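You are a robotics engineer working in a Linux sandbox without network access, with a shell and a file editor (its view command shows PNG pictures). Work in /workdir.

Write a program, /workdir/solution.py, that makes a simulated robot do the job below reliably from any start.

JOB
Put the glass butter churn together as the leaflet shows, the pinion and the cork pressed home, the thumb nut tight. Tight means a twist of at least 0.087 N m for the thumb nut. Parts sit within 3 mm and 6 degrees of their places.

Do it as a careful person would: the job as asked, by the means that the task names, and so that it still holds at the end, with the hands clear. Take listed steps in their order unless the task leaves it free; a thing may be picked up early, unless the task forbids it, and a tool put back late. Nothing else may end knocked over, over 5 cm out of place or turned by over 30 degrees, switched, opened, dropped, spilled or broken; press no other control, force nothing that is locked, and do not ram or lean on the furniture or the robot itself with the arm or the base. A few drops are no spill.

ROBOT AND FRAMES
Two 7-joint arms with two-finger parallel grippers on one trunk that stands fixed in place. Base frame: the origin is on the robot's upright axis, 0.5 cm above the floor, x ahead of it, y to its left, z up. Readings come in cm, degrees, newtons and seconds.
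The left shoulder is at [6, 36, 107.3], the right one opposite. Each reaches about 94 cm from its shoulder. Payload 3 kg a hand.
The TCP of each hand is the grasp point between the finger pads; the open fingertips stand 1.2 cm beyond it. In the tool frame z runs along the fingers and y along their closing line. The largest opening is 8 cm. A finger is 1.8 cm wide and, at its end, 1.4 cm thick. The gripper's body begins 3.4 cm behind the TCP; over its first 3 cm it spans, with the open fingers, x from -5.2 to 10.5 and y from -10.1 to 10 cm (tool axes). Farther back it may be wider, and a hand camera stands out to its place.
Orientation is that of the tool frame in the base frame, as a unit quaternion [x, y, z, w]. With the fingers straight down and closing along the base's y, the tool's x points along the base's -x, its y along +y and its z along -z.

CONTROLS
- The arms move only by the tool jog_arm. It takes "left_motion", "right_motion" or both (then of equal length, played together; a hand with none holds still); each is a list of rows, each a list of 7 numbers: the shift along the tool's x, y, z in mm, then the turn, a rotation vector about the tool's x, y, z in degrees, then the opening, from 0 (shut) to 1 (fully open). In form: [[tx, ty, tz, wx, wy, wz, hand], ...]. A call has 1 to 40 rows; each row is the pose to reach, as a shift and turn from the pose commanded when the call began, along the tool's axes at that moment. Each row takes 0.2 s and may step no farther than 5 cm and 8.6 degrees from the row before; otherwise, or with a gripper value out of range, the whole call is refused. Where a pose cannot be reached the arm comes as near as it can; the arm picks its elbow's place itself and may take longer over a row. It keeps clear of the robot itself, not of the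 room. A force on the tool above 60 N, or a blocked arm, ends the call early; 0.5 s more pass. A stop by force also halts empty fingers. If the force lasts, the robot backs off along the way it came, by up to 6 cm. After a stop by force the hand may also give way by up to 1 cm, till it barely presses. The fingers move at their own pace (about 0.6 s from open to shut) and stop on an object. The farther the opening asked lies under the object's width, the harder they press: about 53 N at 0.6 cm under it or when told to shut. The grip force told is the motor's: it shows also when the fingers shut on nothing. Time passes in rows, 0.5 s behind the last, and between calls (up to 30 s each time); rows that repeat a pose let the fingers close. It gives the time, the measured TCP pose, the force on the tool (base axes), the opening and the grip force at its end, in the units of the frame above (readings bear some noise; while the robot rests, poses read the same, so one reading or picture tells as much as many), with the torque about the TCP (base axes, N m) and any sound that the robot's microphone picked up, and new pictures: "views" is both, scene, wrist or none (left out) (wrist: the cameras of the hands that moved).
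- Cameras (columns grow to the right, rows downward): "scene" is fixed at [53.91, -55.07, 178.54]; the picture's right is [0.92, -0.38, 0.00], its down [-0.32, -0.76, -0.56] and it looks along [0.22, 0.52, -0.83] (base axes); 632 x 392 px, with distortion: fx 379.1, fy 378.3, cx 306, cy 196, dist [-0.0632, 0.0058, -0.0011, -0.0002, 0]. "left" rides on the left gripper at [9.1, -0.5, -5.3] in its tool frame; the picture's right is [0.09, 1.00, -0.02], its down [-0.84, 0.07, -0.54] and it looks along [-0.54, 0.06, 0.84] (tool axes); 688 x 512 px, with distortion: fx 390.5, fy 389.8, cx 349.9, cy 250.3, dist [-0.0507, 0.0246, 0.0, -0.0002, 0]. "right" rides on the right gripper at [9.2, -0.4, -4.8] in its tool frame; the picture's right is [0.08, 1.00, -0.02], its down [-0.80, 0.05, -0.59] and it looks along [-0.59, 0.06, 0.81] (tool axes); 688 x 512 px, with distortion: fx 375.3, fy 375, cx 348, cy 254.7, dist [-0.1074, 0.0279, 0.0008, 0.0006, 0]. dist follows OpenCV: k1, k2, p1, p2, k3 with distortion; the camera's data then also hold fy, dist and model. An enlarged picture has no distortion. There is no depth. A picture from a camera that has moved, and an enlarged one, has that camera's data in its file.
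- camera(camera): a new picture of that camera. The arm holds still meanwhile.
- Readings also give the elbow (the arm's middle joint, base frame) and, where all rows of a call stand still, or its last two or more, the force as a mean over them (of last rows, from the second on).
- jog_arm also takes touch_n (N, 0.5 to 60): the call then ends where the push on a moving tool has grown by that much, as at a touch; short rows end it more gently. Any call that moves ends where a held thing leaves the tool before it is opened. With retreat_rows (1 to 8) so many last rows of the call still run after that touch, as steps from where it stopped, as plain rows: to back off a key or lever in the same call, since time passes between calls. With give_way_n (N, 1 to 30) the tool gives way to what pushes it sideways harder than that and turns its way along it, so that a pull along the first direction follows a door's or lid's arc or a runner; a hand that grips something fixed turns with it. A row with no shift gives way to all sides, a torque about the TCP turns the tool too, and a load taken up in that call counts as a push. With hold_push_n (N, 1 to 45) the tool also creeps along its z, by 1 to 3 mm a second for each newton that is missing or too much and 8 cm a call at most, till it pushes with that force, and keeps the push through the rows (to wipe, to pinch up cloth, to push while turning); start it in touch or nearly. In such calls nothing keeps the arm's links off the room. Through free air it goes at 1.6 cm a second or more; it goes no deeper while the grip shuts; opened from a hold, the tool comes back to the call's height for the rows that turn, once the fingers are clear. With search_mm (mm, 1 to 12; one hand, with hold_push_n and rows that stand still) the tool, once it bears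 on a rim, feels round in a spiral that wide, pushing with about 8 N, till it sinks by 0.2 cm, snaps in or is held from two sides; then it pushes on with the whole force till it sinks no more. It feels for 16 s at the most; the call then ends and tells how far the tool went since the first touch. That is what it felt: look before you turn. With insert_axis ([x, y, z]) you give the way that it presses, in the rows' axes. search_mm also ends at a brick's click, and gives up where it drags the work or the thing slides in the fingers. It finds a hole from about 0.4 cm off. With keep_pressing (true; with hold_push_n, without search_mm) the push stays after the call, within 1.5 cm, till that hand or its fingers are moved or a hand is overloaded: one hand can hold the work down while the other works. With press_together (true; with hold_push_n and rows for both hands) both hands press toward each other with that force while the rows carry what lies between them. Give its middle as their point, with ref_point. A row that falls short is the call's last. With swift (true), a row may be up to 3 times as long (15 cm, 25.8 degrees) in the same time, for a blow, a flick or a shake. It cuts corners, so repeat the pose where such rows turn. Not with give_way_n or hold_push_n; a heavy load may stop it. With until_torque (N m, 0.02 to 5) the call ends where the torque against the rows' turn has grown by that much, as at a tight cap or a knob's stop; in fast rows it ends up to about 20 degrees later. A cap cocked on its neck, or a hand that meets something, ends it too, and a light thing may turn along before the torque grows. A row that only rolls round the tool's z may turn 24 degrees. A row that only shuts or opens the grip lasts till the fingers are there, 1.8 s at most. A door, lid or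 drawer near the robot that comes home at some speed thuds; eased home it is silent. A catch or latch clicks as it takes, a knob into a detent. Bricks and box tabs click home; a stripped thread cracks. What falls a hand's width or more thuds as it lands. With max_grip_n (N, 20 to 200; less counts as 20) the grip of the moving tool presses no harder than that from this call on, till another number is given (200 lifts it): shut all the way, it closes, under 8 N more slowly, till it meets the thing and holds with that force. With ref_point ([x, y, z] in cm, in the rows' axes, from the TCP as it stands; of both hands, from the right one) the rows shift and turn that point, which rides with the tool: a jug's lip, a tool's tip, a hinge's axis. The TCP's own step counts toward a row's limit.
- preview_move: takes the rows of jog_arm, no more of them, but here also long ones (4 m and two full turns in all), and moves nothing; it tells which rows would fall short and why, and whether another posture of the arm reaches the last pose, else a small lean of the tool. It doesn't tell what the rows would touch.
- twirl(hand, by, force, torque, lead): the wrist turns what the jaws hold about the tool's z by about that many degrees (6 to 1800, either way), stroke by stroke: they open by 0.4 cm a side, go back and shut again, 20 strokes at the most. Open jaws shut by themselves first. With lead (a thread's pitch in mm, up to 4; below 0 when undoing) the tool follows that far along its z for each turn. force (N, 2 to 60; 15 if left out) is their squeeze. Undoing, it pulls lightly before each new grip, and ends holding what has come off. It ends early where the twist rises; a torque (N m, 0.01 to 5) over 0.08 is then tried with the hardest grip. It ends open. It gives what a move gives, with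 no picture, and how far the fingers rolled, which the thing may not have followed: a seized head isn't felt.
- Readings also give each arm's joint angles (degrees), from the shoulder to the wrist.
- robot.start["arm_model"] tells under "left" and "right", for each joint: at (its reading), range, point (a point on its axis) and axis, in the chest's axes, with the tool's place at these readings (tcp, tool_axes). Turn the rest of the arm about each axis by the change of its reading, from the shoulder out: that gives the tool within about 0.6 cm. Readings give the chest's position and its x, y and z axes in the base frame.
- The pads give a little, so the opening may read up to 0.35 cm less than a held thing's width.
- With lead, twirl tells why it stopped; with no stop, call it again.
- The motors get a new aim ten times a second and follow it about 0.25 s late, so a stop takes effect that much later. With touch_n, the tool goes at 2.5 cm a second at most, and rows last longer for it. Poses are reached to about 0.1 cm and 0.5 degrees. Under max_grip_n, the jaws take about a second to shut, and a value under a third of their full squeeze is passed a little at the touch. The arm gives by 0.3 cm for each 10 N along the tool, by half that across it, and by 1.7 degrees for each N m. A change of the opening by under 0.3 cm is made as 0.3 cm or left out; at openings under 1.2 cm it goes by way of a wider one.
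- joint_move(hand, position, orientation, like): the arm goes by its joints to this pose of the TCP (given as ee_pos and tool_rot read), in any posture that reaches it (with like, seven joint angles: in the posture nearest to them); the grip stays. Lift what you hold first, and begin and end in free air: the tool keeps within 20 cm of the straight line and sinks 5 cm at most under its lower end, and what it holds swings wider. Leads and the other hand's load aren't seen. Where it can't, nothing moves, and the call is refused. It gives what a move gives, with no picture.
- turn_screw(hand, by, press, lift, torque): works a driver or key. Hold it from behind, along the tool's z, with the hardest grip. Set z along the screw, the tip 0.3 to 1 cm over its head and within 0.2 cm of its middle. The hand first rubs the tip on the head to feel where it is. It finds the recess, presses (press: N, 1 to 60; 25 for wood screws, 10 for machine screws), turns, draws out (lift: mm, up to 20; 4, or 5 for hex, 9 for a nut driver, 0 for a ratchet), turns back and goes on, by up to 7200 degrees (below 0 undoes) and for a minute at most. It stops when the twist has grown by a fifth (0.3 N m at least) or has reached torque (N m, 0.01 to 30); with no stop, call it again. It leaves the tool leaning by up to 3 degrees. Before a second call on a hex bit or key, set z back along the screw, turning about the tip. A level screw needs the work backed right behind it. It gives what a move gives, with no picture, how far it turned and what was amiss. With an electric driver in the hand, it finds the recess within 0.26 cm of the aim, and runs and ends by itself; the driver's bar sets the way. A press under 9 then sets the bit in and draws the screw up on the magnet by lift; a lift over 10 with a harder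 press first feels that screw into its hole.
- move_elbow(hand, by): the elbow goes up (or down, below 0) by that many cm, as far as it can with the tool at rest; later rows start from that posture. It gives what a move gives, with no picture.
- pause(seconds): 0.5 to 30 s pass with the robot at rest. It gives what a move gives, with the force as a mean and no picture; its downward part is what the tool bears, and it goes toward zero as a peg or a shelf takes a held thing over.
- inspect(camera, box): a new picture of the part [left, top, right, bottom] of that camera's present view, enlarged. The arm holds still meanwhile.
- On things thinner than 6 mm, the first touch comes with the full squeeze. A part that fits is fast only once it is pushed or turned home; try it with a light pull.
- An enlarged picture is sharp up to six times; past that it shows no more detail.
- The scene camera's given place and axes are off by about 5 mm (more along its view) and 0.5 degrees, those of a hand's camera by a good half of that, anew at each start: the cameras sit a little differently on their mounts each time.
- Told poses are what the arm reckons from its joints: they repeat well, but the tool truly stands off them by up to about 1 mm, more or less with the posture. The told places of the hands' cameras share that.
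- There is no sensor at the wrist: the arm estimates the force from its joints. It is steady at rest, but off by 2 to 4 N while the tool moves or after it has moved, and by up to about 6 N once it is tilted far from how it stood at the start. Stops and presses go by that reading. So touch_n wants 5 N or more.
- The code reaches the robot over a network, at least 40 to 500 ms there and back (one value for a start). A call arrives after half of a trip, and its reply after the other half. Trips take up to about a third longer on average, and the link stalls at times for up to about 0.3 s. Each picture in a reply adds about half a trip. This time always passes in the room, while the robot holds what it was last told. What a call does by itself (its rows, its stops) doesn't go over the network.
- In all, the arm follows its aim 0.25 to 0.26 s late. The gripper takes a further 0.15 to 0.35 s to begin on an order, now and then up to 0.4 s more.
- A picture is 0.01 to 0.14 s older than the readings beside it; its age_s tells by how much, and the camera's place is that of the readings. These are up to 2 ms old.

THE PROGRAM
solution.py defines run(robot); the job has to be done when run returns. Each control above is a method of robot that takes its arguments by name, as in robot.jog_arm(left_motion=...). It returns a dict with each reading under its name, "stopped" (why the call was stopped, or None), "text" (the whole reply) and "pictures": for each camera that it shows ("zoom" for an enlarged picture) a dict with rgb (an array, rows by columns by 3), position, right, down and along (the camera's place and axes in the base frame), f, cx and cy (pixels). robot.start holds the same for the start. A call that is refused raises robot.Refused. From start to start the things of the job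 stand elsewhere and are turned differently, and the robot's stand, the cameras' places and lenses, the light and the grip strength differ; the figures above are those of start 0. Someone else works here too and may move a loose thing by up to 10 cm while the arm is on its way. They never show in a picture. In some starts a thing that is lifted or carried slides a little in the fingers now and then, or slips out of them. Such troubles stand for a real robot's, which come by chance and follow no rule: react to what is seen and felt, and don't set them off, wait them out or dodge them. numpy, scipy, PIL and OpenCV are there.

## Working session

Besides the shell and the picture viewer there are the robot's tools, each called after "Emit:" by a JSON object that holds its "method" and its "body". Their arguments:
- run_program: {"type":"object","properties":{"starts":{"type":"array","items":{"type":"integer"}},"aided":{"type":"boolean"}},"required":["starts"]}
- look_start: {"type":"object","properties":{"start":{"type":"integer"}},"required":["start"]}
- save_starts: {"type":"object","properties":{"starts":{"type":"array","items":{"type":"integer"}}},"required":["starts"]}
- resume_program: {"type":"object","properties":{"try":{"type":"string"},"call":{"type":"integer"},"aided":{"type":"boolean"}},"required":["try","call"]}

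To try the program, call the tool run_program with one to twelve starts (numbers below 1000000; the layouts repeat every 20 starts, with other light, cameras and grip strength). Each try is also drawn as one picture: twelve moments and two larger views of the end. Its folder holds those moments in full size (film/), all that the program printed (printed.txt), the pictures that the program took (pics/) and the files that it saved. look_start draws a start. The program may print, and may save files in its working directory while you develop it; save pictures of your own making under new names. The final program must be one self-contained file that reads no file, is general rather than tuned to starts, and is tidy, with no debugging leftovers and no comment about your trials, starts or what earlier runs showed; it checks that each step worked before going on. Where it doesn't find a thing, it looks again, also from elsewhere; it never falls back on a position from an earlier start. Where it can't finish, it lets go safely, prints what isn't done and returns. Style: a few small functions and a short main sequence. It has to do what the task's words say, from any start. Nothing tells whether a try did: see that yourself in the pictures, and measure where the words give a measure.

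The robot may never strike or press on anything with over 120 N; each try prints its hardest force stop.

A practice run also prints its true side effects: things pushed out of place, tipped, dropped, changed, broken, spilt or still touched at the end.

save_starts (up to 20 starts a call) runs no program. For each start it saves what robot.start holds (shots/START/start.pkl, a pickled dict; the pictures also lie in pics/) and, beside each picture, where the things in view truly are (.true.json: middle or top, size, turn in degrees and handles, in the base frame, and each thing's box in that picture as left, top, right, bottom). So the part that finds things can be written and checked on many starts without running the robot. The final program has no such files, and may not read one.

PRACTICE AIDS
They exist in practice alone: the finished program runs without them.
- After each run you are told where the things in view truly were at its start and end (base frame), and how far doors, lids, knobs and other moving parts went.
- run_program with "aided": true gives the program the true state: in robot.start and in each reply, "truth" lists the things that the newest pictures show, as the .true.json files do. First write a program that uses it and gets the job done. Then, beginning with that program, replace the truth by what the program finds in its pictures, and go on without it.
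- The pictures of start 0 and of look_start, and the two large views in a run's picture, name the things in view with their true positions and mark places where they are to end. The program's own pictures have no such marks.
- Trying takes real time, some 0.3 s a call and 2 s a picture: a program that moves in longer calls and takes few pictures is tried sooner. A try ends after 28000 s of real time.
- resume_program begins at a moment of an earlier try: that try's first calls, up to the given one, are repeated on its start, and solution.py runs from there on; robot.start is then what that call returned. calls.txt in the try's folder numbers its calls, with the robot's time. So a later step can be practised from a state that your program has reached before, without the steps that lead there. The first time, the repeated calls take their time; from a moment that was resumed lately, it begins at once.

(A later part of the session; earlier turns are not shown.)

Emit:
{"method": "run_program", "body": {"starts": [126,127,128,129,130,131,132,133,134,135,136,137], "aided": false}}

```text
start 126: the program ran to its end; ended at 798 s after 617 calls; force stops 0; side effects: none; picture: runs/046_start126/film.png
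truly, at the start (base frame, cm): butter churn jar middle [74.3, 11.4, 93.2], turned -127.0 degrees; churn paddle middle [72.3, 38.0, 95.5], turned -106.0 degrees; churn lid middle [67.7, 27.0, 90.8], turned 50.0 degrees; crank wheel middle [73.4, -14.7, 92.0], turned 165.0 degrees; steel washer middle [78.4, -22.0, 89.3], turned 15.0 degrees; cork bung middle [73.8, -5.0, 89.4], turned 15.0 degrees; brass pinion middle [65.6, -7.0, 89.0], turned 74.0 degrees; thumb nut middle [67.6, -24.3, 89.0], turned -151.0 degrees; churn lid board middle [68.8, 31.1, 88.9], turned -90.0 degrees; churn gear board middle [71.7, -15.2, 88.2], turned -75.0 degrees
truly, at the end (base frame, cm): butter churn jar middle [75.1, 12.4, 93.2], turned -127.0 degrees; churn paddle middle [75.1, 12.4, 95.5], turned -129.0 degrees; churn lid middle [75.1, 12.4, 100.8], turned -22.0 degrees; crank wheel middle [78.8, 10.9, 104.0], turned -25.0 degrees; cork bung middle [72.5, 13.5, 100.1], turned -29.0 degrees; brass pinion middle [75.1, 12.4, 101.9], turned 76.0 degrees; thumb nut middle [78.8, 10.9, 103.3], turned 155.0 degrees; churn lid board middle [68.8, 31.1, 88.9], turned -90.0 degrees; churn gear board middle [71.7, -15.2, 88.2], turned -75.0 degrees; lettuce heart middle [86.9, 55.2, 89.9], turned 3.0 degrees; lettuce heart middle [86.6, 62.5, 90.2], turned 1.0 degrees; salad tray middle [86.9, 59.7, 88.1], turned -88.0 degrees; apple ring middle [88.3, -20.2, 87.6], turned 2.0 degrees; breakfast bowl middle [88.8, 26.0, 91.0], turned 2.0 degrees
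truly, parts that move: linen unit top drawer slides from 0 (shut) to 578 (open) mm: 0 at the start, 0 to 0 on the way, 0 at the end; salad spinner crank turns from 0 (shut) to 360 (open) degrees: -0 at the start, -0 to -0 on the way, -0 at the end; fruit dryer heat dial turns from 0 (shut) to 210 (open) degrees: 0 at the start, 0 to 0 on the way, 0 at the end; fruit dryer top tray slides from 0 (shut) to 165 (open) mm: 0 at the start, 0 to 0 on the way, 0 at the end; larder cupboard drawer slides from 0 (shut) to 578 (open) mm: 0 at the start, 0 to 0 on the way, 0 at the end; fruit dryer middle tray slides from 0 (shut) to 165 (open) mm: 0 at the start, 0 to 0 on the way, 0 at the end; fruit dryer bottom tray slides from 0 (shut) to 165 (open) mm: 0 at the start, 0 to 0 on the way, 0 at the end

start 127: the program ran to its end; ended at 909 s after 623 calls; force stops 0; side effects: none; picture: runs/046_start127/film.png
truly, at the start (base frame, cm): butter churn jar middle [72.3, 1.1, 93.3], turned 23.0 degrees; churn paddle middle [71.8, 36.4, 96.0], turned -74.0 degrees; churn lid middle [66.6, 23.2, 90.7], turned 20.0 degrees; crank wheel middle [69.5, -22.4, 92.0], turned 150.0 degrees; steel washer middle [72.5, -30.9, 88.9], turned 0.0 degrees; cork bung middle [72.4, -13.0, 89.1], turned 36.0 degrees; brass pinion middle [61.8, -13.0, 88.7], turned 116.0 degrees; thumb nut middle [62.5, -32.5, 88.6], turned -176.0 degrees; churn lid board middle [69.4, 29.5, 88.5], turned -94.0 degrees; breakfast bowl middle [89.5, 19.3, 90.2], turned -3.0 degrees; churn gear board middle [67.7, -22.4, 87.8], turned -90.0 degrees
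truly, at the end (base frame, cm): butter churn jar middle [72.8, 3.2, 93.3], turned 15.0 degrees; churn paddle middle [72.8, 3.2, 96.0], turned -112.0 degrees; churn lid middle [72.8, 3.3, 101.9], turned -33.0 degrees; crank wheel middle [76.2, 1.0, 105.4], turned -20.0 degrees; steel washer middle [76.1, 1.0, 103.6], turned -18.0 degrees; cork bung middle [70.4, 4.9, 101.0], turned -15.0 degrees; brass pinion middle [72.8, 3.2, 103.1], turned 115.0 degrees; thumb nut middle [76.1, 1.1, 104.7], turned -165.0 degrees; churn gear board middle [67.7, -22.4, 87.8], turned -90.0 degrees; churn lid board middle [69.4, 29.5, 88.5], turned -94.0 degrees; apple ring middle [85.2, -26.3, 87.1], turned -3.0 degrees; lettuce heart middle [90.0, 48.2, 89.2], turned -3.0 degrees; lettuce heart middle [90.3, 55.9, 89.4], turned -3.0 degrees; apple ring middle [85.1, -19.2, 87.1], turned -3.0 degrees; salad tray middle [90.3, 52.7, 87.5], turned -93.0 degrees; apple ring middle [85.0, -12.0, 87.1], turned -3.0 degrees
truly, parts that move: linen unit top drawer slides from 0 (shut) to 573 (open) mm: 0 at the start, 0 to 0 on the way, 0 at the end; fruit dryer top tray slides from 0 (shut) to 169 (open) mm: 0 at the start, 0 to 0 on the way, 0 at the end; fruit dryer heat dial turns from 0 (shut) to 210 (open) degrees: 0 at the start, 0 to 0 on the way, 0 at the end; larder cupboard drawer slides from 0 (shut) to 573 (open) mm: 0 at the start, 0 to 0 on the way, 0 at the end; fruit dryer middle tray slides from 0 (shut) to 169 (open) mm: 0 at the start, 0 to 0 on the way, 0 at the end; fruit dryer bottom tray slides from 0 (shut) to 169 (open) mm: 0 at the start, 0 to 0 on the way, 0 at the end; kitchen scale tare button slides from 0 (shut) to 2 (open) mm: -0 at the start, -0 to -0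 on the way, -0 at the end

start 128: the program ran to its end; ended at 793 s after 623 calls; force stops 0; side effects: none; picture: runs/046_start128/film.png
truly, at the start (base frame, cm): butter churn jar middle [75.7, -1.8, 97.9], turned 17.0 degrees; churn paddle middle [69.6, 40.9, 100.4], turned -165.0 degrees; churn lid middle [65.0, 23.1, 95.3], turned -114.0 degrees; crank wheel middle [71.6, -24.2, 96.7], turned 146.0 degrees; steel washer middle [74.3, -34.3, 93.7], turned -4.0 degrees; cork bung middle [75.8, -13.6, 93.8], turned 146.0 degrees; brass pinion middle [65.1, -16.4, 93.4], turned 22.0 degrees; thumb nut middle [64.6, -30.5, 93.4], turned 25.0 degrees; churn gear board middle [69.5, -24.1, 92.6], turned -94.0 degrees; churn lid board middle [68.6, 30.8, 93.3], turned -93.0 degrees; apple ring middle [87.0, -20.7, 92.0], turned -3.0 degrees; apple ring middle [87.1, -28.4, 91.9], turned 177.0 degrees
truly, at the end (base frame, cm): butter churn jar middle [75.3, -0.7, 97.9], turned 7.0 degrees; churn paddle middle [75.4, -0.7, 100.4], turned 154.0 degrees; churn lid middle [75.4, -0.8, 106.1], turned 5.0 degrees; crank wheel middle [80.2, -0.3, 109.5], turned -2.0 degrees; cork bung middle [72.2, -1.0, 105.3], turned 116.0 degrees; brass pinion middle [75.4, -0.7, 107.3], turned 21.0 degrees; thumb nut middle [80.1, -0.4, 108.8], turned -76.0 degrees; churn gear board middle [69.6, -24.1, 92.6], turned -94.0 degrees; churn lid board middle [68.6, 30.8, 93.3], turned -93.0 degrees; apple ring middle [87.1, -28.4, 91.9], turned 177.0 degrees; lettuce heart middle [92.0, 51.9, 94.4], turned -2.0 degrees; apple ring middle [87.0, -20.7, 92.0], turned -3.0 degrees; lettuce heart middle [92.2, 59.5, 94.6], turned -3.0 degrees; salad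 tray middle [92.3, 56.5, 92.5], turned -93.0 degrees
truly, parts that move: linen unit top drawer slides from 0 (shut) to 615 (open) mm: 0 at the start, 0 to 0 on the way, 0 at the end; kitchen scale tare button slides from 0 (shut) to 2 (open) mm: -0 at the start, -0 to -0 on the way, -0 at the end; fruit dryer heat dial turns from 0 (shut) to 210 (open) degrees: 0 at the start, 0 to 0 on the way, 0 at the end; fruit dryer top tray slides from 0 (shut) to 171 (open) mm: 0 at the start, 0 to 0 on the way, 0 at the end; larder cupboard drawer slides from 0 (shut) to 615 (open) mm: 0 at the start, 0 to 0 on the way, 0 at the end; fruit dryer middle tray slides from 0 (shut) to 171 (open) mm: 0 at the start, 0 to 0 on the way, 0 at the end; fruit dryer bottom tray slides from 0 (shut) to 171 (open) mm: 0 at the start, 0 to 0 on the way, 0 at the end

start 129: the program ran to its end; ended at 767 s after 539 calls; force stops 0; side effects: none; picture: runs/046_start129/film.png
truly, at the start (base frame, cm): butter churn jar middle [68.0, 8.9, 90.4], turned 125.0 degrees; churn paddle middle [69.1, 41.1, 93.0], turned -65.0 degrees; churn lid middle [68.0, 27.9, 87.7], turned -139.0 degrees; crank wheel middle [74.0, -14.1, 89.1], turned 153.0 degrees; steel washer middle [77.2, -21.8, 86.0], turned 3.0 degrees; cork bung middle [76.2, -5.3, 86.2], turned 3.0 degrees; brass pinion middle [68.5, -5.7, 85.8], turned -40.0 degrees; thumb nut middle [67.8, -24.5, 85.7], turned 16.0 degrees; churn lid board middle [68.0, 34.5, 85.6], turned -85.0 degrees; churn gear board middle [72.4, -14.3, 84.9], turned -87.0 degrees
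truly, at the end (base frame, cm): butter churn jar middle [68.3, 10.4, 90.4], turned 115.0 degrees; churn paddle middle [68.3, 10.4, 93.0], turned -103.0 degrees; churn lid middle [68.3, 10.3, 98.8], turned -25.0 degrees; crank wheel middle [71.8, 8.8, 102.2], turned -29.0 degrees; cork bung middle [65.9, 11.4, 98.0], turned -40.0 degrees; brass pinion middle [68.2, 10.4, 100.1], turned -43.0 degrees; thumb nut middle [71.7, 8.7, 101.5], turned -6.0 degrees; churn lid board middle [68.0, 34.5, 85.6], turned -85.0 degrees; churn gear board middle [72.4, -14.3, 84.9], turned -87.0 degrees; lettuce heart middle [86.3, 54.0, 86.4], turned 3.0 degrees; lettuce heart middle [85.9, 61.8, 86.6], turned 2.0 degrees; salad tray middle [86.3, 58.6, 84.7], turned -87.0 degrees; apple ring middle [88.8, -19.4, 84.2], turned -177.0 degrees; breakfast bowl middle [88.7, 25.8, 87.2], turned 3.0 degrees
truly, parts that move: kitchen scale tare button slides from 0 (shut) to 2 (open) mm: -0 at the start, -0 to -0 on the way, -0 at the end; salad spinner crank turns from 0 (shut) to 360 (open) degrees: -0 at the start, -0 to -0 on the way, -0 at the end; fruit dryer heat dial turns from 0 (shut) to 210 (open) degrees: 0 at the start, 0 to 0 on the way, 0 at the end; larder cupboard drawer slides from 0 (shut) to 565 (open) mm: 0 at the start, 0 to 0 on the way, 0 at the end; fruit dryer top tray slides from 0 (shut) to 162 (open) mm: 0 at the start, 0 to 0 on the way, 0 at the end; fruit dryer middle tray slides from 0 (shut) to 162 (open) mm: 0 at the start, 0 to 0 on the way, 0 at the end; fruit dryer bottom tray slides from 0 (shut) to 162 (open) mm: 0 at the start, 0 to 0 on the way, 0 at the end

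start 130: the program ran to its end; ended at 763 s after 513 calls; force stops 0; side effects: none; picture: runs/046_start130/film.png
truly, at the start (base frame, cm): butter churn jar middle [73.8, -3.5, 91.8], turned -166.0 degrees; churn paddle middle [79.6, 23.2, 94.5], turned 20.0 degrees; churn lid middle [73.5, 14.3, 89.1], turned -83.0 degrees; crank wheel middle [73.5, -27.8, 90.4], turned 107.0 degrees; steel washer middle [78.0, -36.3, 87.3], turned -166.0 degrees; cork bung middle [77.3, -18.4, 87.5], turned 57.0 degrees; brass pinion middle [68.5, -17.9, 87.0], turned -131.0 degrees; thumb nut middle [67.6, -34.5, 87.0], turned 120.0 degrees; churn lid board middle [74.6, 18.1, 86.8], turned -100.0 degrees; churn gear board middle [72.8, -28.1, 86.1], turned -88.0 degrees
truly, at the end (base frame, cm): butter churn jar middle [73.5, -2.4, 91.8], turned -177.0 degrees; churn paddle middle [73.5, -2.4, 94.5], turned -20.0 degrees; churn lid middle [73.4, -2.3, 100.5], turned -3.0 degrees; crank wheel middle [77.6, -2.4, 104.0], turned 2.0 degrees; cork bung middle [70.6, -2.2, 99.6], turned 31.0 degrees; brass pinion middle [73.5, -2.4, 101.7], turned -168.0 degrees; thumb nut middle [77.5, -2.5, 103.3], turned -59.0 degrees; churn gear board middle [72.8, -28.1, 86.1], turned -88.0 degrees; churn lid board middle [74.6, 18.1, 86.8], turned -100.0 degrees; lettuce heart middle [94.0, 50.0, 87.8], turned -1.0 degrees; lettuce heart middle [94.0, 42.6, 87.6], turned 1.0 degrees; apple ring middle [92.8, -32.2, 85.4], turned 0.0 degrees; apple ring middle [92.4, -25.1, 85.4], turned 0.0 degrees; salad tray middle [94.1, 47.1, 85.8], turned -90.0 degrees
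truly, parts that move: linen unit top drawer slides from 0 (shut) to 574 (open) mm: 0 at the start, 0 to 0 on the way, 0 at the end; kitchen scale tare button slides from 0 (shut) to 2 (open) mm: -0 at the start, -0 to -0 on the way, -0 at the end; salad spinner crank turns from 0 (shut) to 360 (open) degrees: -0 at the start, -0 to -0 on the way, -0 at the end; fruit dryer heat dial turns from 0 (shut) to 210 (open) degrees: 0 at the start, 0 to 0 on the way, 0 at the end; larder cupboard drawer slides from 0 (shut) to 574 (open) mm: 0 at the start, 0 to 0 on the way, 0 at the end; fruit dryer top tray slides from 0 (shut) to 174 (open) mm: 0 at the start, 0 to 0 on the way, 0 at the end; fruit dryer middle tray slides from 0 (shut) to 174 (open) mm: 0 at the start, 0 to 0 on the way, 0 at the end; fruit dryer bottom tray slides from 0 (shut) to 174 (open) mm: 0 at the start, 0 to 0 on the way, 0 at the end

start 131: the program ran to its end; ended at 815 s after 497 calls; force stops 0; side effects: none; picture: runs/046_start131/film.png
truly, at the start (base frame, cm): butter churn jar middle [68.3, 12.2, 103.6], turned -138.0 degrees; churn paddle middle [70.9, 49.5, 106.4], turned -65.0 degrees; churn lid middle [65.2, 40.3, 100.7], turned 7.0 degrees; crank wheel middle [74.1, -16.8, 102.2], turned 158.0 degrees; steel washer middle [78.4, -25.4, 98.9], turned 8.0 degrees; cork bung middle [75.8, -6.5, 99.0], turned -40.0 degrees; brass pinion middle [67.5, -8.7, 98.6], turned 50.0 degrees; thumb nut middle [70.3, -25.9, 98.5], turned -20.0 degrees; churn lid board middle [68.7, 43.4, 98.4], turned -105.0 degrees; churn gear board middle [72.2, -17.1, 97.6], turned -82.0 degrees
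truly, at the end (base frame, cm): butter churn jar middle [68.5, 13.7, 103.6], turned -150.0 degrees; churn paddle middle [68.5, 13.7, 106.4], turned -112.0 degrees; churn lid middle [68.6, 13.8, 112.8], turned -21.0 degrees; crank wheel middle [72.8, 12.2, 116.5], turned -8.0 degrees; cork bung middle [65.8, 14.9, 111.9], turned -82.0 degrees; brass pinion middle [68.5, 13.7, 114.1], turned 69.0 degrees; thumb nut middle [72.6, 12.3, 115.8], turned 94.0 degrees; churn lid board middle [68.7, 43.4, 98.4], turned -105.0 degrees; churn gear board middle [72.2, -17.1, 97.6], turned -82.0 degrees; lettuce heart middle [84.8, 67.4, 99.4], turned 8.0 degrees; breakfast bowl middle [89.6, 35.3, 100.1], turned 6.0 degrees; salad tray middle [84.3, 72.5, 97.4], turned -84.0 degrees; lettuce heart middle [83.8, 75.9, 99.7], turned 6.0 degrees
truly, parts that move: linen unit top drawer slides from 0 (shut) to 645 (open) mm: 0 at the start, 0 to 0 on the way, 0 at the end; salad spinner crank turns from 0 (shut) to 360 (open) degrees: -0 at the start, -0 to -0 on the way, -0 at the end; larder cupboard drawer slides from 0 (shut) to 645 (open) mm: 0 at the start, 0 to 0 on the way, 0 at the end; fruit dryer heat dial turns from 0 (shut) to 210 (open) degrees: 0 at the start, 0 to 0 on the way, 0 at the end; linen unit second drawer slides from 0 (shut) to 645 (open) mm: 0 at the start, 0 to 0 on the way, 0 at the end; fruit dryer bottom tray slides from 0 (shut) to 196 (open) mm: 0 at the start, 0 to 0 on the way, 0 at the end; fruit dryer middle tray slides from 0 (shut) to 196 (open) mm: 0 at the start, 0 to 0 on the way, 0 at the end; fruit dryer top tray slides from 0 (shut) to 196 (open) mm: 0 at the start, 0 to 0 on the way, 0 at the end

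start 132: the program ran to its end; ended at 890 s after 548 calls; force stops 0; side effects: none; picture: runs/046_start132/film.png
truly, at the start (base frame, cm): butter churn jar middle [66.1, 1.3, 100.5], turned -69.0 degrees; churn paddle middle [69.2, 36.4, 103.1], turned 125.0 degrees; churn lid middle [64.9, 20.4, 97.9], turned -4.0 degrees; crank wheel middle [70.9, -26.6, 99.2], turned 47.0 degrees; steel washer middle [75.5, -35.3, 96.2], turned 2.0 degrees; cork bung middle [74.9, -16.1, 96.3], turned 2.0 degrees; brass pinion middle [66.9, -15.8, 95.9], turned 74.0 degrees; thumb nut middle [65.8, -37.5, 95.9], turned 106.0 degrees; churn gear board middle [70.2, -26.3, 95.0], turned -88.0 degrees; churn lid board middle [68.3, 27.0, 95.7], turned -97.0 degrees
truly, at the end (base frame, cm): butter churn jar middle [65.8, 2.4, 100.5], turned -83.0 degrees; churn paddle middle [65.8, 2.5, 103.1], turned 80.0 degrees; churn lid middle [65.8, 2.5, 108.9], turned -23.0 degrees; crank wheel middle [69.9, 0.7, 112.3], turned -21.0 degrees; cork bung middle [63.0, 3.7, 108.0], turned -47.0 degrees; brass pinion middle [65.8, 2.5, 110.1], turned 83.0 degrees; thumb nut middle [69.8, 0.8, 111.6], turned -86.0 degrees; churn gear board middle [69.9, -26.0, 95.0], turned -87.0 degrees; churn lid board middle [68.3, 27.0, 95.7], turned -97.0 degrees; apple ring middle [86.3, -31.0, 94.4], turned -2.0 degrees; lettuce heart middle [90.2, 49.4, 97.0], turned 0.0 degrees; apple ring middle [86.0, -23.2, 94.4], turned 178.0 degrees; lettuce heart middle [90.4, 58.0, 97.2], turned -3.0 degrees; salad tray middle [90.5, 54.7, 94.9], turned -92.0 degrees; apple ring middle [85.8, -15.5, 94.4], turned -2.0 degrees
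truly, parts that move: kitchen scale tare button slides from 0 (shut) to 2 (open) mm: -0 at the start, -0 to -0 on the way, -0 at the end; larder cupboard drawer slides from 0 (shut) to 620 (open) mm: 0 at the start, 0 to 0 on the way, 0 at the end; fruit dryer heat dial turns from 0 (shut) to 210 (open) degrees: 0 at the start, 0 to 0 on the way, 0 at the end; fruit dryer top tray slides from 0 (shut) to 168 (open) mm: 0 at the start, 0 to 0 on the way, 0 at the end; fruit dryer middle tray slides from 0 (shut) to 168 (open) mm: 0 at the start, 0 to 0 on the way, 0 at the end; fruit dryer bottom tray slides from 0 (shut) to 168 (open) mm: 0 at the start, 0 to 0 on the way, 0 at the end

start 133: the program ran to its end; ended at 868 s after 603 calls; force stops 0; side effects: none; picture: runs/046_start133/film.png
truly, at the start (base frame, cm): butter churn jar middle [80.8, -9.3, 91.0], turned -133.0 degrees; churn paddle middle [79.3, 23.3, 93.4], turned 158.0 degrees; churn lid middle [75.7, 11.6, 88.6], turned -34.0 degrees; crank wheel middle [77.5, -35.2, 89.9], turned 143.0 degrees; steel washer middle [79.3, -44.0, 87.1], turned -7.0 degrees; cork bung middle [81.5, -26.3, 87.2], turned -7.0 degrees; brass pinion middle [73.1, -28.4, 86.8], turned -28.0 degrees; thumb nut middle [71.8, -42.8, 86.8], turned 178.0 degrees; churn lid board middle [77.7, 18.6, 86.7], turned -90.0 degrees; churn gear board middle [75.7, -35.0, 86.0], turned -97.0 degrees
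truly, at the end (base frame, cm): butter churn jar middle [80.3, -7.4, 91.0], turned -148.0 degrees; churn paddle middle [80.3, -7.3, 93.4], turned 122.0 degrees; churn lid middle [80.3, -7.2, 98.7], turned -14.0 degrees; crank wheel middle [84.3, -8.3, 101.9], turned -12.0 degrees; cork bung middle [77.5, -6.6, 98.0], turned -27.0 degrees; brass pinion middle [80.2, -7.3, 99.9], turned -73.0 degrees; thumb nut middle [84.2, -8.2, 101.3], turned -128.0 degrees; churn gear board middle [75.7, -35.0, 86.0], turned -97.0 degrees; churn lid board middle [77.7, 18.6, 86.7], turned -90.0 degrees; apple ring middle [94.0, -35.9, 85.4], turned 177.0 degrees; apple ring middle [93.9, -28.8, 85.5], turned -3.0 degrees
truly, parts that move: linen unit top drawer slides from 0 (shut) to 565 (open) mm: 0 at the start, 0 to 0 on the way, 0 at the end; kitchen scale tare button slides from 0 (shut) to 2 (open) mm: -0 at the start, -0 to -0 on the way, -0 at the end; fruit dryer heat dial turns from 0 (shut) to 210 (open) degrees: 0 at the start, 0 to 0 on the way, 0 at the end; fruit dryer top tray slides from 0 (shut) to 149 (open) mm: 0 at the start, 0 to 0 on the way, 0 at the end; larder cupboard drawer slides from 0 (shut) to 565 (open) mm: 0 at the start, 0 to 0 on the way, 0 at the end; fruit dryer bottom tray slides from 0 (shut) to 149 (open) mm: 0 at the start, 0 to 0 on the way, 0 at the end; fruit dryer middle tray slides from 0 (shut) to 149 (open) mm: 0 at the start, 0 to 0 on the way, 0 at the end

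start 134: the program ran to its end; ended at 808 s after 585 calls; force stops 0; side effects: none; picture: runs/046_start134/film.png
truly, at the start (base frame, cm): butter churn jar middle [62.2, 7.8, 90.8], turned -133.0 degrees; churn paddle middle [68.1, 40.0, 93.2], turned -91.0 degrees; churn lid middle [66.2, 23.5, 88.4], turned -167.0 degrees; crank wheel middle [63.2, -19.4, 89.6], turned 144.0 degrees; steel washer middle [65.3, -28.0, 86.8], turned -6.0 degrees; cork bung middle [67.0, -10.4, 86.9], turned -130.0 degrees; brass pinion middle [56.5, -9.7, 86.6], turned -172.0 degrees; thumb nut middle [56.2, -29.3, 86.5], turned -111.0 degrees; churn lid board middle [67.6, 31.2, 86.4], turned -89.0 degrees; churn gear board middle [61.5, -19.2, 85.7], turned -96.0 degrees; apple ring middle [80.5, -24.2, 85.1], turned 174.0 degrees; apple ring middle [80.8, -17.0, 85.2], turned -6.0 degrees; breakfast bowl middle [86.9, 21.0, 88.0], turned -6.0 degrees
truly, at the end (base frame, cm): butter churn jar middle [62.5, 9.3, 90.8], turned -153.0 degrees; churn paddle middle [62.5, 9.3, 93.2], turned -141.0 degrees; churn lid middle [62.5, 9.3, 98.6], turned -26.0 degrees; crank wheel middle [66.2, 7.5, 101.8], turned -25.0 degrees; cork bung middle [60.0, 10.5, 97.8], turned -149.0 degrees; brass pinion middle [62.5, 9.3, 99.7], turned -173.0 degrees; thumb nut middle [66.1, 7.5, 101.2], turned 150.0 degrees; churn gear board middle [61.3, -19.5, 85.7], turned -95.0 degrees; churn lid board middle [67.7, 31.1, 86.4], turned -89.0 degrees; apple ring middle [80.5, -24.2, 85.1], turned 174.0 degrees; lettuce heart middle [88.7, 49.5, 87.4], turned -4.0 degrees; apple ring middle [80.8, -17.0, 85.2], turned -6.0 degrees; lettuce heart middle [89.3, 57.2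, 87.6], turned -6.0 degrees; salad tray middle [89.3, 54.1, 85.5], turned -96.0 degrees; apple ring middle [81.0, -9.9, 85.1], turned -6.0 degrees; fruit dryer heat dial middle [91.6, -18.6, 88.0], turned to 0.0 degrees (shut 0.0, open 210.0)
truly, parts that move: kitchen scale tare button slides from 0 (shut) to 2 (open) mm: -0 at the start, -0 to -0 on the way, -0 at the end; larder cupboard drawer slides from 0 (shut) to 570 (open) mm: 0 at the start, 0 to 0 on the way, 0 at the end; fruit dryer heat dial turns from 0 (shut) to 210 (open) degrees: 0 at the start, 0 to 0 on the way, 0 at the end; fruit dryer top tray slides from 0 (shut) to 156 (open) mm: 0 at the start, 0 to 0 on the way, 0 at the end; fruit dryer middle tray slides from 0 (shut) to 156 (open) mm: 0 at the start, 0 to 0 on the way, 0 at the end; fruit dryer bottom tray slides from 0 (shut) to 156 (open) mm: 0 at the start, 0 to 0 on the way, 0 at the end

start 135: the program ran to its end; ended at 848 s after 577 calls; force stops 0; side effects: none; picture: runs/046_start135/film.png
truly, at the start (base frame, cm): butter churn jar middle [67.2, 14.2, 102.6], turned -99.0 degrees; churn paddle middle [67.3, 54.7, 105.4], turned 119.0 degrees; churn lid middle [66.2, 39.7, 99.7], turned 61.0 degrees; crank wheel middle [74.3, -12.3, 101.2], turned 153.0 degrees; steel washer middle [78.1, -22.3, 97.8], turned 5.0 degrees; cork bung middle [77.2, -1.1, 98.0], turned -129.0 degrees; brass pinion middle [67.8, -2.8, 97.6], turned 96.0 degrees; thumb nut middle [68.2, -19.7, 97.5], turned 171.0 degrees; churn gear board middle [72.2, -12.5, 96.6], turned -87.0 degrees; churn lid board middle [65.8, 48.1, 97.3], turned -83.0 degrees
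truly, at the end (base frame, cm): butter churn jar middle [67.3, 17.7, 102.6], turned -119.0 degrees; churn paddle middle [67.3, 17.7, 105.4], turned 61.0 degrees; churn lid middle [67.4, 17.8, 111.8], turned -33.0 degrees; crank wheel middle [71.6, 15.2, 115.5], turned -19.0 degrees; cork bung middle [64.6, 19.6, 110.9], turned -172.0 degrees; brass pinion middle [67.4, 17.8, 113.1], turned 96.0 degrees; thumb nut middle [71.4, 15.2, 114.8], turned -91.0 degrees; churn lid board middle [65.8, 48.1, 97.3], turned -83.0 degrees; churn gear board middle [72.2, -12.5, 96.6], turned -87.0 degrees; breakfast bowl middle [88.7, 38.2, 99.4], turned 7.0 degrees; lettuce heart middle [83.8, 69.7, 98.2], turned 7.0 degrees
truly, parts that move: linen unit top drawer slides from 0 (shut) to 639 (open) mm: 0 at the start, 0 to 0 on the way, 0 at the end; kitchen scale tare button slides from 0 (shut) to 2 (open) mm: -0 at the start, -0 to -0 on the way, -0 at the end; larder cupboard drawer slides from 0 (shut) to 639 (open) mm: 0 at the start, 0 to 0 on the way, 0 at the end; fruit dryer heat dial turns from 0 (shut) to 210 (open) degrees: 0 at the start, 0 to 0 on the way, 0 at the end; fruit dryer bottom tray slides from 0 (shut) to 167 (open) mm: 0 at the start, 0 to 0 on the way, 0 at the end; fruit dryer middle tray slides from 0 (shut) to 167 (open) mm: 0 at the start, 0 to 0 on the way, 0 at the end; fruit dryer top tray slides from 0 (shut) to 167 (open) mm: 0 at the start, 0 to 0 on the way, 0 at the end

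start 136: the program ran to its end; ended at 276 s after 187 calls; force stops 0; side effects: churn board a was pushed out of place; picture: runs/046_start136/film.png
truly, at the start (base frame, cm): butter churn jar middle [67.9, -10.9, 101.8], turned -161.0 degrees; churn paddle middle [73.4, 20.7, 104.7], turned -81.0 degrees; churn lid middle [65.8, 8.5, 99.0], turned -146.0 degrees; crank wheel middle [68.8, -34.2, 100.4], turned 158.0 degrees; steel washer middle [73.1, -42.5, 97.1], turned 8.0 degrees; cork bung middle [70.3, -24.2, 97.3], turned 8.0 degrees; brass pinion middle [62.1, -25.7, 96.8], turned 168.0 degrees; thumb nut middle [64.0, -45.5, 96.8], turned 84.0 degrees; churn lid board middle [70.0, 13.9, 96.6], turned -101.0 degrees
truly, at the end (base frame, cm): butter churn jar middle [67.8, -10.9, 101.8], turned -161.0 degrees; churn paddle middle [67.8, -10.8, 104.7], turned -106.0 degrees; churn lid middle [65.4, 7.5, 98.6], turned 12.0 degrees; crank wheel middle [68.8, -34.2, 100.4], turned 158.0 degrees; steel washer middle [73.1, -42.5, 97.1], turned 8.0 degrees; cork bung middle [70.3, -24.2, 97.3], turned 8.0 degrees; brass pinion middle [62.1, -25.7, 96.8], turned 168.0 degrees; thumb nut middle [64.0, -45.5, 96.8], turned 84.0 degrees; churn gear board middle [67.0, -34.6, 95.9], turned -82.0 degrees; churn lid board middle [71.5, 22.2, 96.6], turned -108.0 degrees; apple ring middle [84.6, -37.2, 95.2], turned -7.0 degrees; lettuce heart middle [95.7, 44.5, 97.7], turned -7.0 degrees; apple ring middle [84.3, -45.1, 95.1], turned -7.0 degrees; apple ring middle [85.0, -29.4, 95.1], turned -7.0 degrees
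truly, parts that move: linen unit top drawer slides from 0 (shut) to 627 (open) mm: 0 at the start, 0 to 0 on the way, 0 at the end; larder cupboard drawer slides from 0 (shut) to 627 (open) mm: 0 at the start, 0 to 0 on the way, 0 at the end; fruit dryer heat dial turns from 0 (shut) to 210 (open) degrees: 0 at the start, 0 to 0 on the way, 0 at the end
Stopped, because could not find the lid. Not done: lid, pinion, wheel, washer, nut, screw, cork.

start 137: the program ran to its end; ended at 744 s after 515 calls; force stops 0; side effects: none; picture: runs/046_start137/film.png
truly, at the start (base frame, cm): butter churn jar middle [65.4, 3.4, 100.5], turned 19.0 degrees; churn paddle middle [72.6, 30.9, 103.4], turned -76.0 degrees; churn lid middle [67.1, 18.2, 97.6], turned -130.0 degrees; crank wheel middle [64.8, -24.0, 99.1], turned 145.0 degrees; steel washer middle [67.0, -33.1, 95.8], turned -5.0 degrees; cork bung middle [68.7, -14.6, 95.9], turned -5.0 degrees; brass pinion middle [57.9, -14.0, 95.5], turned -114.0 degrees; thumb nut middle [58.7, -32.3, 95.4], turned -41.0 degrees; churn gear board middle [62.9, -23.9, 94.5], turned -95.0 degrees; churn lid board middle [70.0, 23.7, 95.3], turned -96.0 degrees
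truly, at the end (base frame, cm): butter churn jar middle [65.0, 5.3, 100.5], turned 8.0 degrees; churn paddle middle [64.9, 5.2, 103.4], turned -112.0 degrees; churn lid middle [64.9, 5.1, 109.8], turned -16.0 degrees; crank wheel middle [69.0, 4.0, 113.6], turned -10.0 degrees; cork bung middle [62.1, 5.9, 108.9], turned -40.0 degrees; brass pinion middle [64.9, 5.2, 111.2], turned -168.0 degrees; thumb nut middle [68.9, 4.0, 112.9], turned 95.0 degrees; churn gear board middle [62.9, -23.9, 94.5], turned -95.0 degrees; churn lid board middle [70.0, 23.7, 95.3], turned -96.0 degrees; apple ring middle [84.4, -28.2, 93.7], turned -6.0 degrees; apple ring middle [84.7, -20.4, 93.8], turned -6.0 degrees; lettuce heart middle [94.1, 51.9, 96.2], turned -5.0 degrees; apple ring middle [85.0, -12.6, 93.8], turned -6.0 degrees
truly, parts that move: kitchen scale tare button slides from 0 (shut) to 2 (open) mm: -0 at the start, -0 to -0 on the way, -0 at the end; larder cupboard drawer slides from 0 (shut) to 622 (open) mm: 0 at the start, 0 to 0 on the way, 0 at the end; linen unit top drawer slides from 0 (shut) to 622 (open) mm: 0 at the start, 0 to 0 on the way, 0 at the end; fruit dryer heat dial turns from 0 (shut) to 210 (open) degrees: 0 at the start, 0 to 0 on the way, 0 at the end; fruit dryer bottom tray slides from 0 (shut) to 172 (open) mm: 0 at the start, 0 to 0 on the way, 0 at the end; fruit dryer middle tray slides from 0 (shut) to 172 (open) mm: 0 at the start, 0 to 0 on the way, 0 at the end; fruit dryer top tray slides from 0 (shut) to 172 (open) mm: 0 at the start, 0 to 0 on the way, 0 at the end
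```

View /workdir/runs/046_start136/film.png

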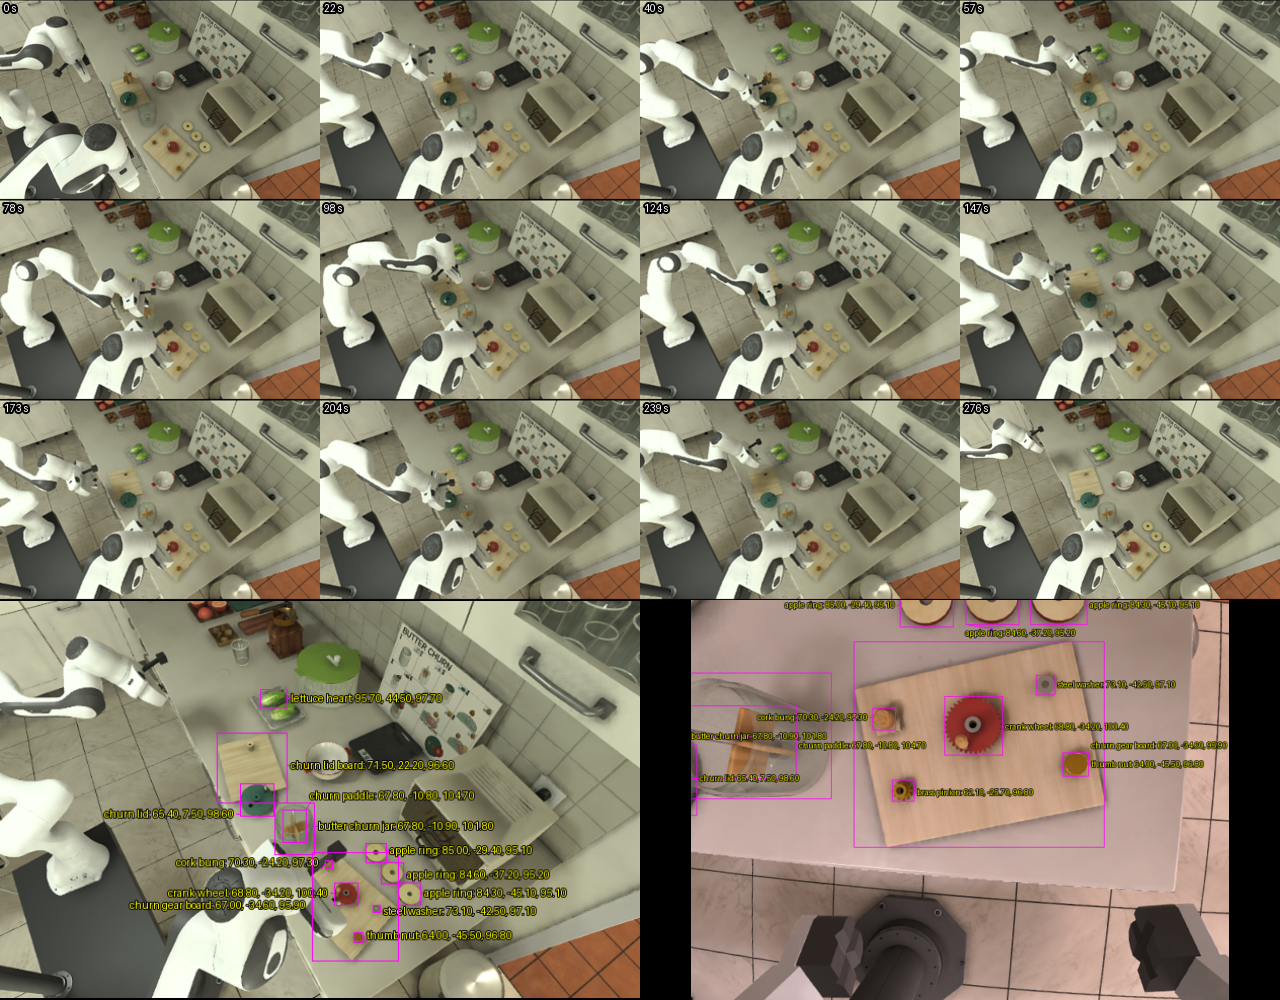

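```bash
cd /workdir; cp solution.py solution_046.py; ls runs/046_start136 runs/046_start136/pics | head -120 | tr '\n' ' '; echo; cut -c1-170 runs/046_start136/calls.txt | sed -n 50,190p
```

```text
runs/046_start136: calls.txt film film.png pics printed.txt solution.py  runs/046_start136/pics: 000_left.json 000_left.png 000_right.json 000_right.png 000_scene.json 000_scene.png 001_left.json 001_left.png 002_right.json 002_right.png 004_zoom.json 004_zoom.png 005_zoom.json 005_zoom.png 006_right.json 006_right.png 010_zoom.json 010_zoom.png 011_zoom.json 011_zoom.png 012_left.json 012_left.png 016_left.json 016_left.png 018_left.json 018_left.png 019_zoom.json 019_zoom.png 022_left.json 022_left.png 023_zoom.json 023_zoom.png 024_zoom.json 024_zoom.png 026_zoom.json 026_zoom.png 027_zoom.json 027_zoom.png 030_left.json 030_left.png 031_zoom.json 031_zoom.png 032_zoom.json 032_zoom.png 034_zoom.json 034_zoom.png 039_zoom.json 039_zoom.png 043_zoom.json 043_zoom.png 045_zoom.json 045_zoom.png 050_zoom.json 050_zoom.png 052_zoom.json 052_zoom.png 061_zoom.json 061_zoom.png 066_zoom.json 066_zoom.png 068_zoom.json 068_zoom.png 080_zoom.json 080_zoom.png 086_zoom.json 086_zoom.png 088_zoom.json 088_zoom.png 095_zoom.json 095_zoom.png 111_zoom.json 111_zoom.png 116_left.json 116_left.png 117_zoom.json 117_zoom.png 118_zoom.json 118_zoom.png 119_zoom.json 119_zoom.png 120_zoom.json 120_zoom.png 121_zoom.json 121_zoom.png 123_zoom.json 123_zoom.png 124_zoom.json 124_zoom.png 125_zoom.json 125_zoom.png 126_zoom.json 126_zoom.png 128_left.json 128_left.png 130_zoom.json 130_zoom.png 131_zoom.json 131_zoom.png 132_zoom.json 132_zoom.png 133_zoom.json 133_zoom.png 134_zoom.json 134_zoom.png 135_zoom.json 135_zoom.png 137_zoom.json 137_zoom.png 138_zoom.json 138_zoom.png 139_zoom.json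 
50 63.9 s jog_arm
51 64.1 s inspect
52 66.2 s jog_arm
53 69.0 s jog_arm
54 69.9 s jog_arm
55 70.1 s inspect
56 71.7 s jog_arm
57 72.0 s inspect
58 73.2 s jog_arm
59 78.3 s jog_arm
60 79.3 s jog_arm
61 80.2 s jog_arm
62 84.0 s jog_arm
63 85.3 s jog_arm
64 86.6 s jog_arm
65 87.6 s jog_arm
66 88.7 s jog_arm
67 89.0 s inspect
68 91.4 s jog_arm
69 98.3 s jog_arm
70 100.0 s jog_arm
71 100.3 s inspect
72 101.9 s jog_arm
73 102.1 s inspect
74 103.4 s jog_arm
75 105.2 s jog_arm
76 106.1 s jog_arm
77 107.6 s jog_arm
78 109.2 s jog_arm
79 109.4 s inspect
80 110.9 s jog_arm
81 117.0 s jog_arm
82 118.1 s jog_arm
83 119.0 s jog_arm
84 122.7 s jog_arm
85 124.2 s jog_arm
86 125.5 s jog_arm
87 127.0 s jog_arm
88 128.1 s jog_arm
89 130.0 s jog_arm
90 131.0 s jog_arm
91 131.2 s inspect
92 135.6 s jog_arm
93 136.6 s joint_move
94 140.0 s jog_arm
95 140.2 s camera
96 141.9 s inspect
97 142.9 s inspect
98 144.0 s inspect
99 146.4 s inspect
100 147.5 s inspect
101 148.6 s inspect
102 151.1 s inspect
103 152.0 s inspect
104 153.1 s inspect
105 155.1 s jog_arm
106 155.3 s camera
107 157.2 s inspect
108 158.2 s inspect
109 159.3 s inspect
110 161.6 s inspect
111 162.7 s inspect
112 163.8 s inspect
113 166.4 s inspect
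114 167.5 s inspect
115 168.6 s inspect
116 171.0 s jog_arm
117 171.2 s camera
118 172.8 s inspect
119 173.9 s inspect
120 175.0 s inspect
121 177.7 s inspect
122 178.8 s inspect
123 179.9 s inspect
124 182.4 s inspect
125 183.5 s inspect
126 184.6 s inspect
127 187.8 s jog_arm
128 188.1 s camera
129 189.9 s inspect
130 191.0 s inspect
131 192.1 s inspect
132 194.4 s inspect
133 195.5 s inspect
134 196.6 s inspect
135 199.1 s inspect
136 200.1 s inspect
137 201.1 s inspect
138 203.8 s jog_arm
139 204.0 s camera
140 205.9 s inspect
141 206.9 s inspect
142 207.9 s inspect
143 210.4 s inspect
144 211.6 s inspect
145 212.7 s inspect
146 215.1 s inspect
147 216.1 s inspect
148 217.2 s inspect
149 220.8 s jog_arm
150 221.1 s camera
151 222.7 s inspect
152 223.6 s inspect
153 224.6 s inspect
154 226.8 s inspect
155 227.8 s inspect
156 228.8 s inspect
157 231.1 s inspect
158 232.1 s inspect
159 233.1 s inspect
160 235.4 s jog_arm
161 235.6 s camera
162 237.2 s inspect
163 238.2 s inspect
164 239.2 s inspect
165 241.1 s inspect
166 242.2 s inspect
167 243.2 s inspect
168 245.4 s inspect
169 246.4 s inspect
170 247.5 s inspect
171 250.4 s jog_arm
172 250.7 s camera
173 252.2 s inspect
174 253.2 s inspect
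175 254.1 s inspect
176 256.4 s inspect
177 257.4 s inspect
178 258.3 s inspect
179 260.5 s inspect
180 261.5 s inspect
181 262.5 s inspect
182 265.3 s jog_arm
183 265.5 s camera
184 269.8 s jog_arm
185 270.0 s camera
186 274.5 s jog_arm
187 275.5 s joint_move
```

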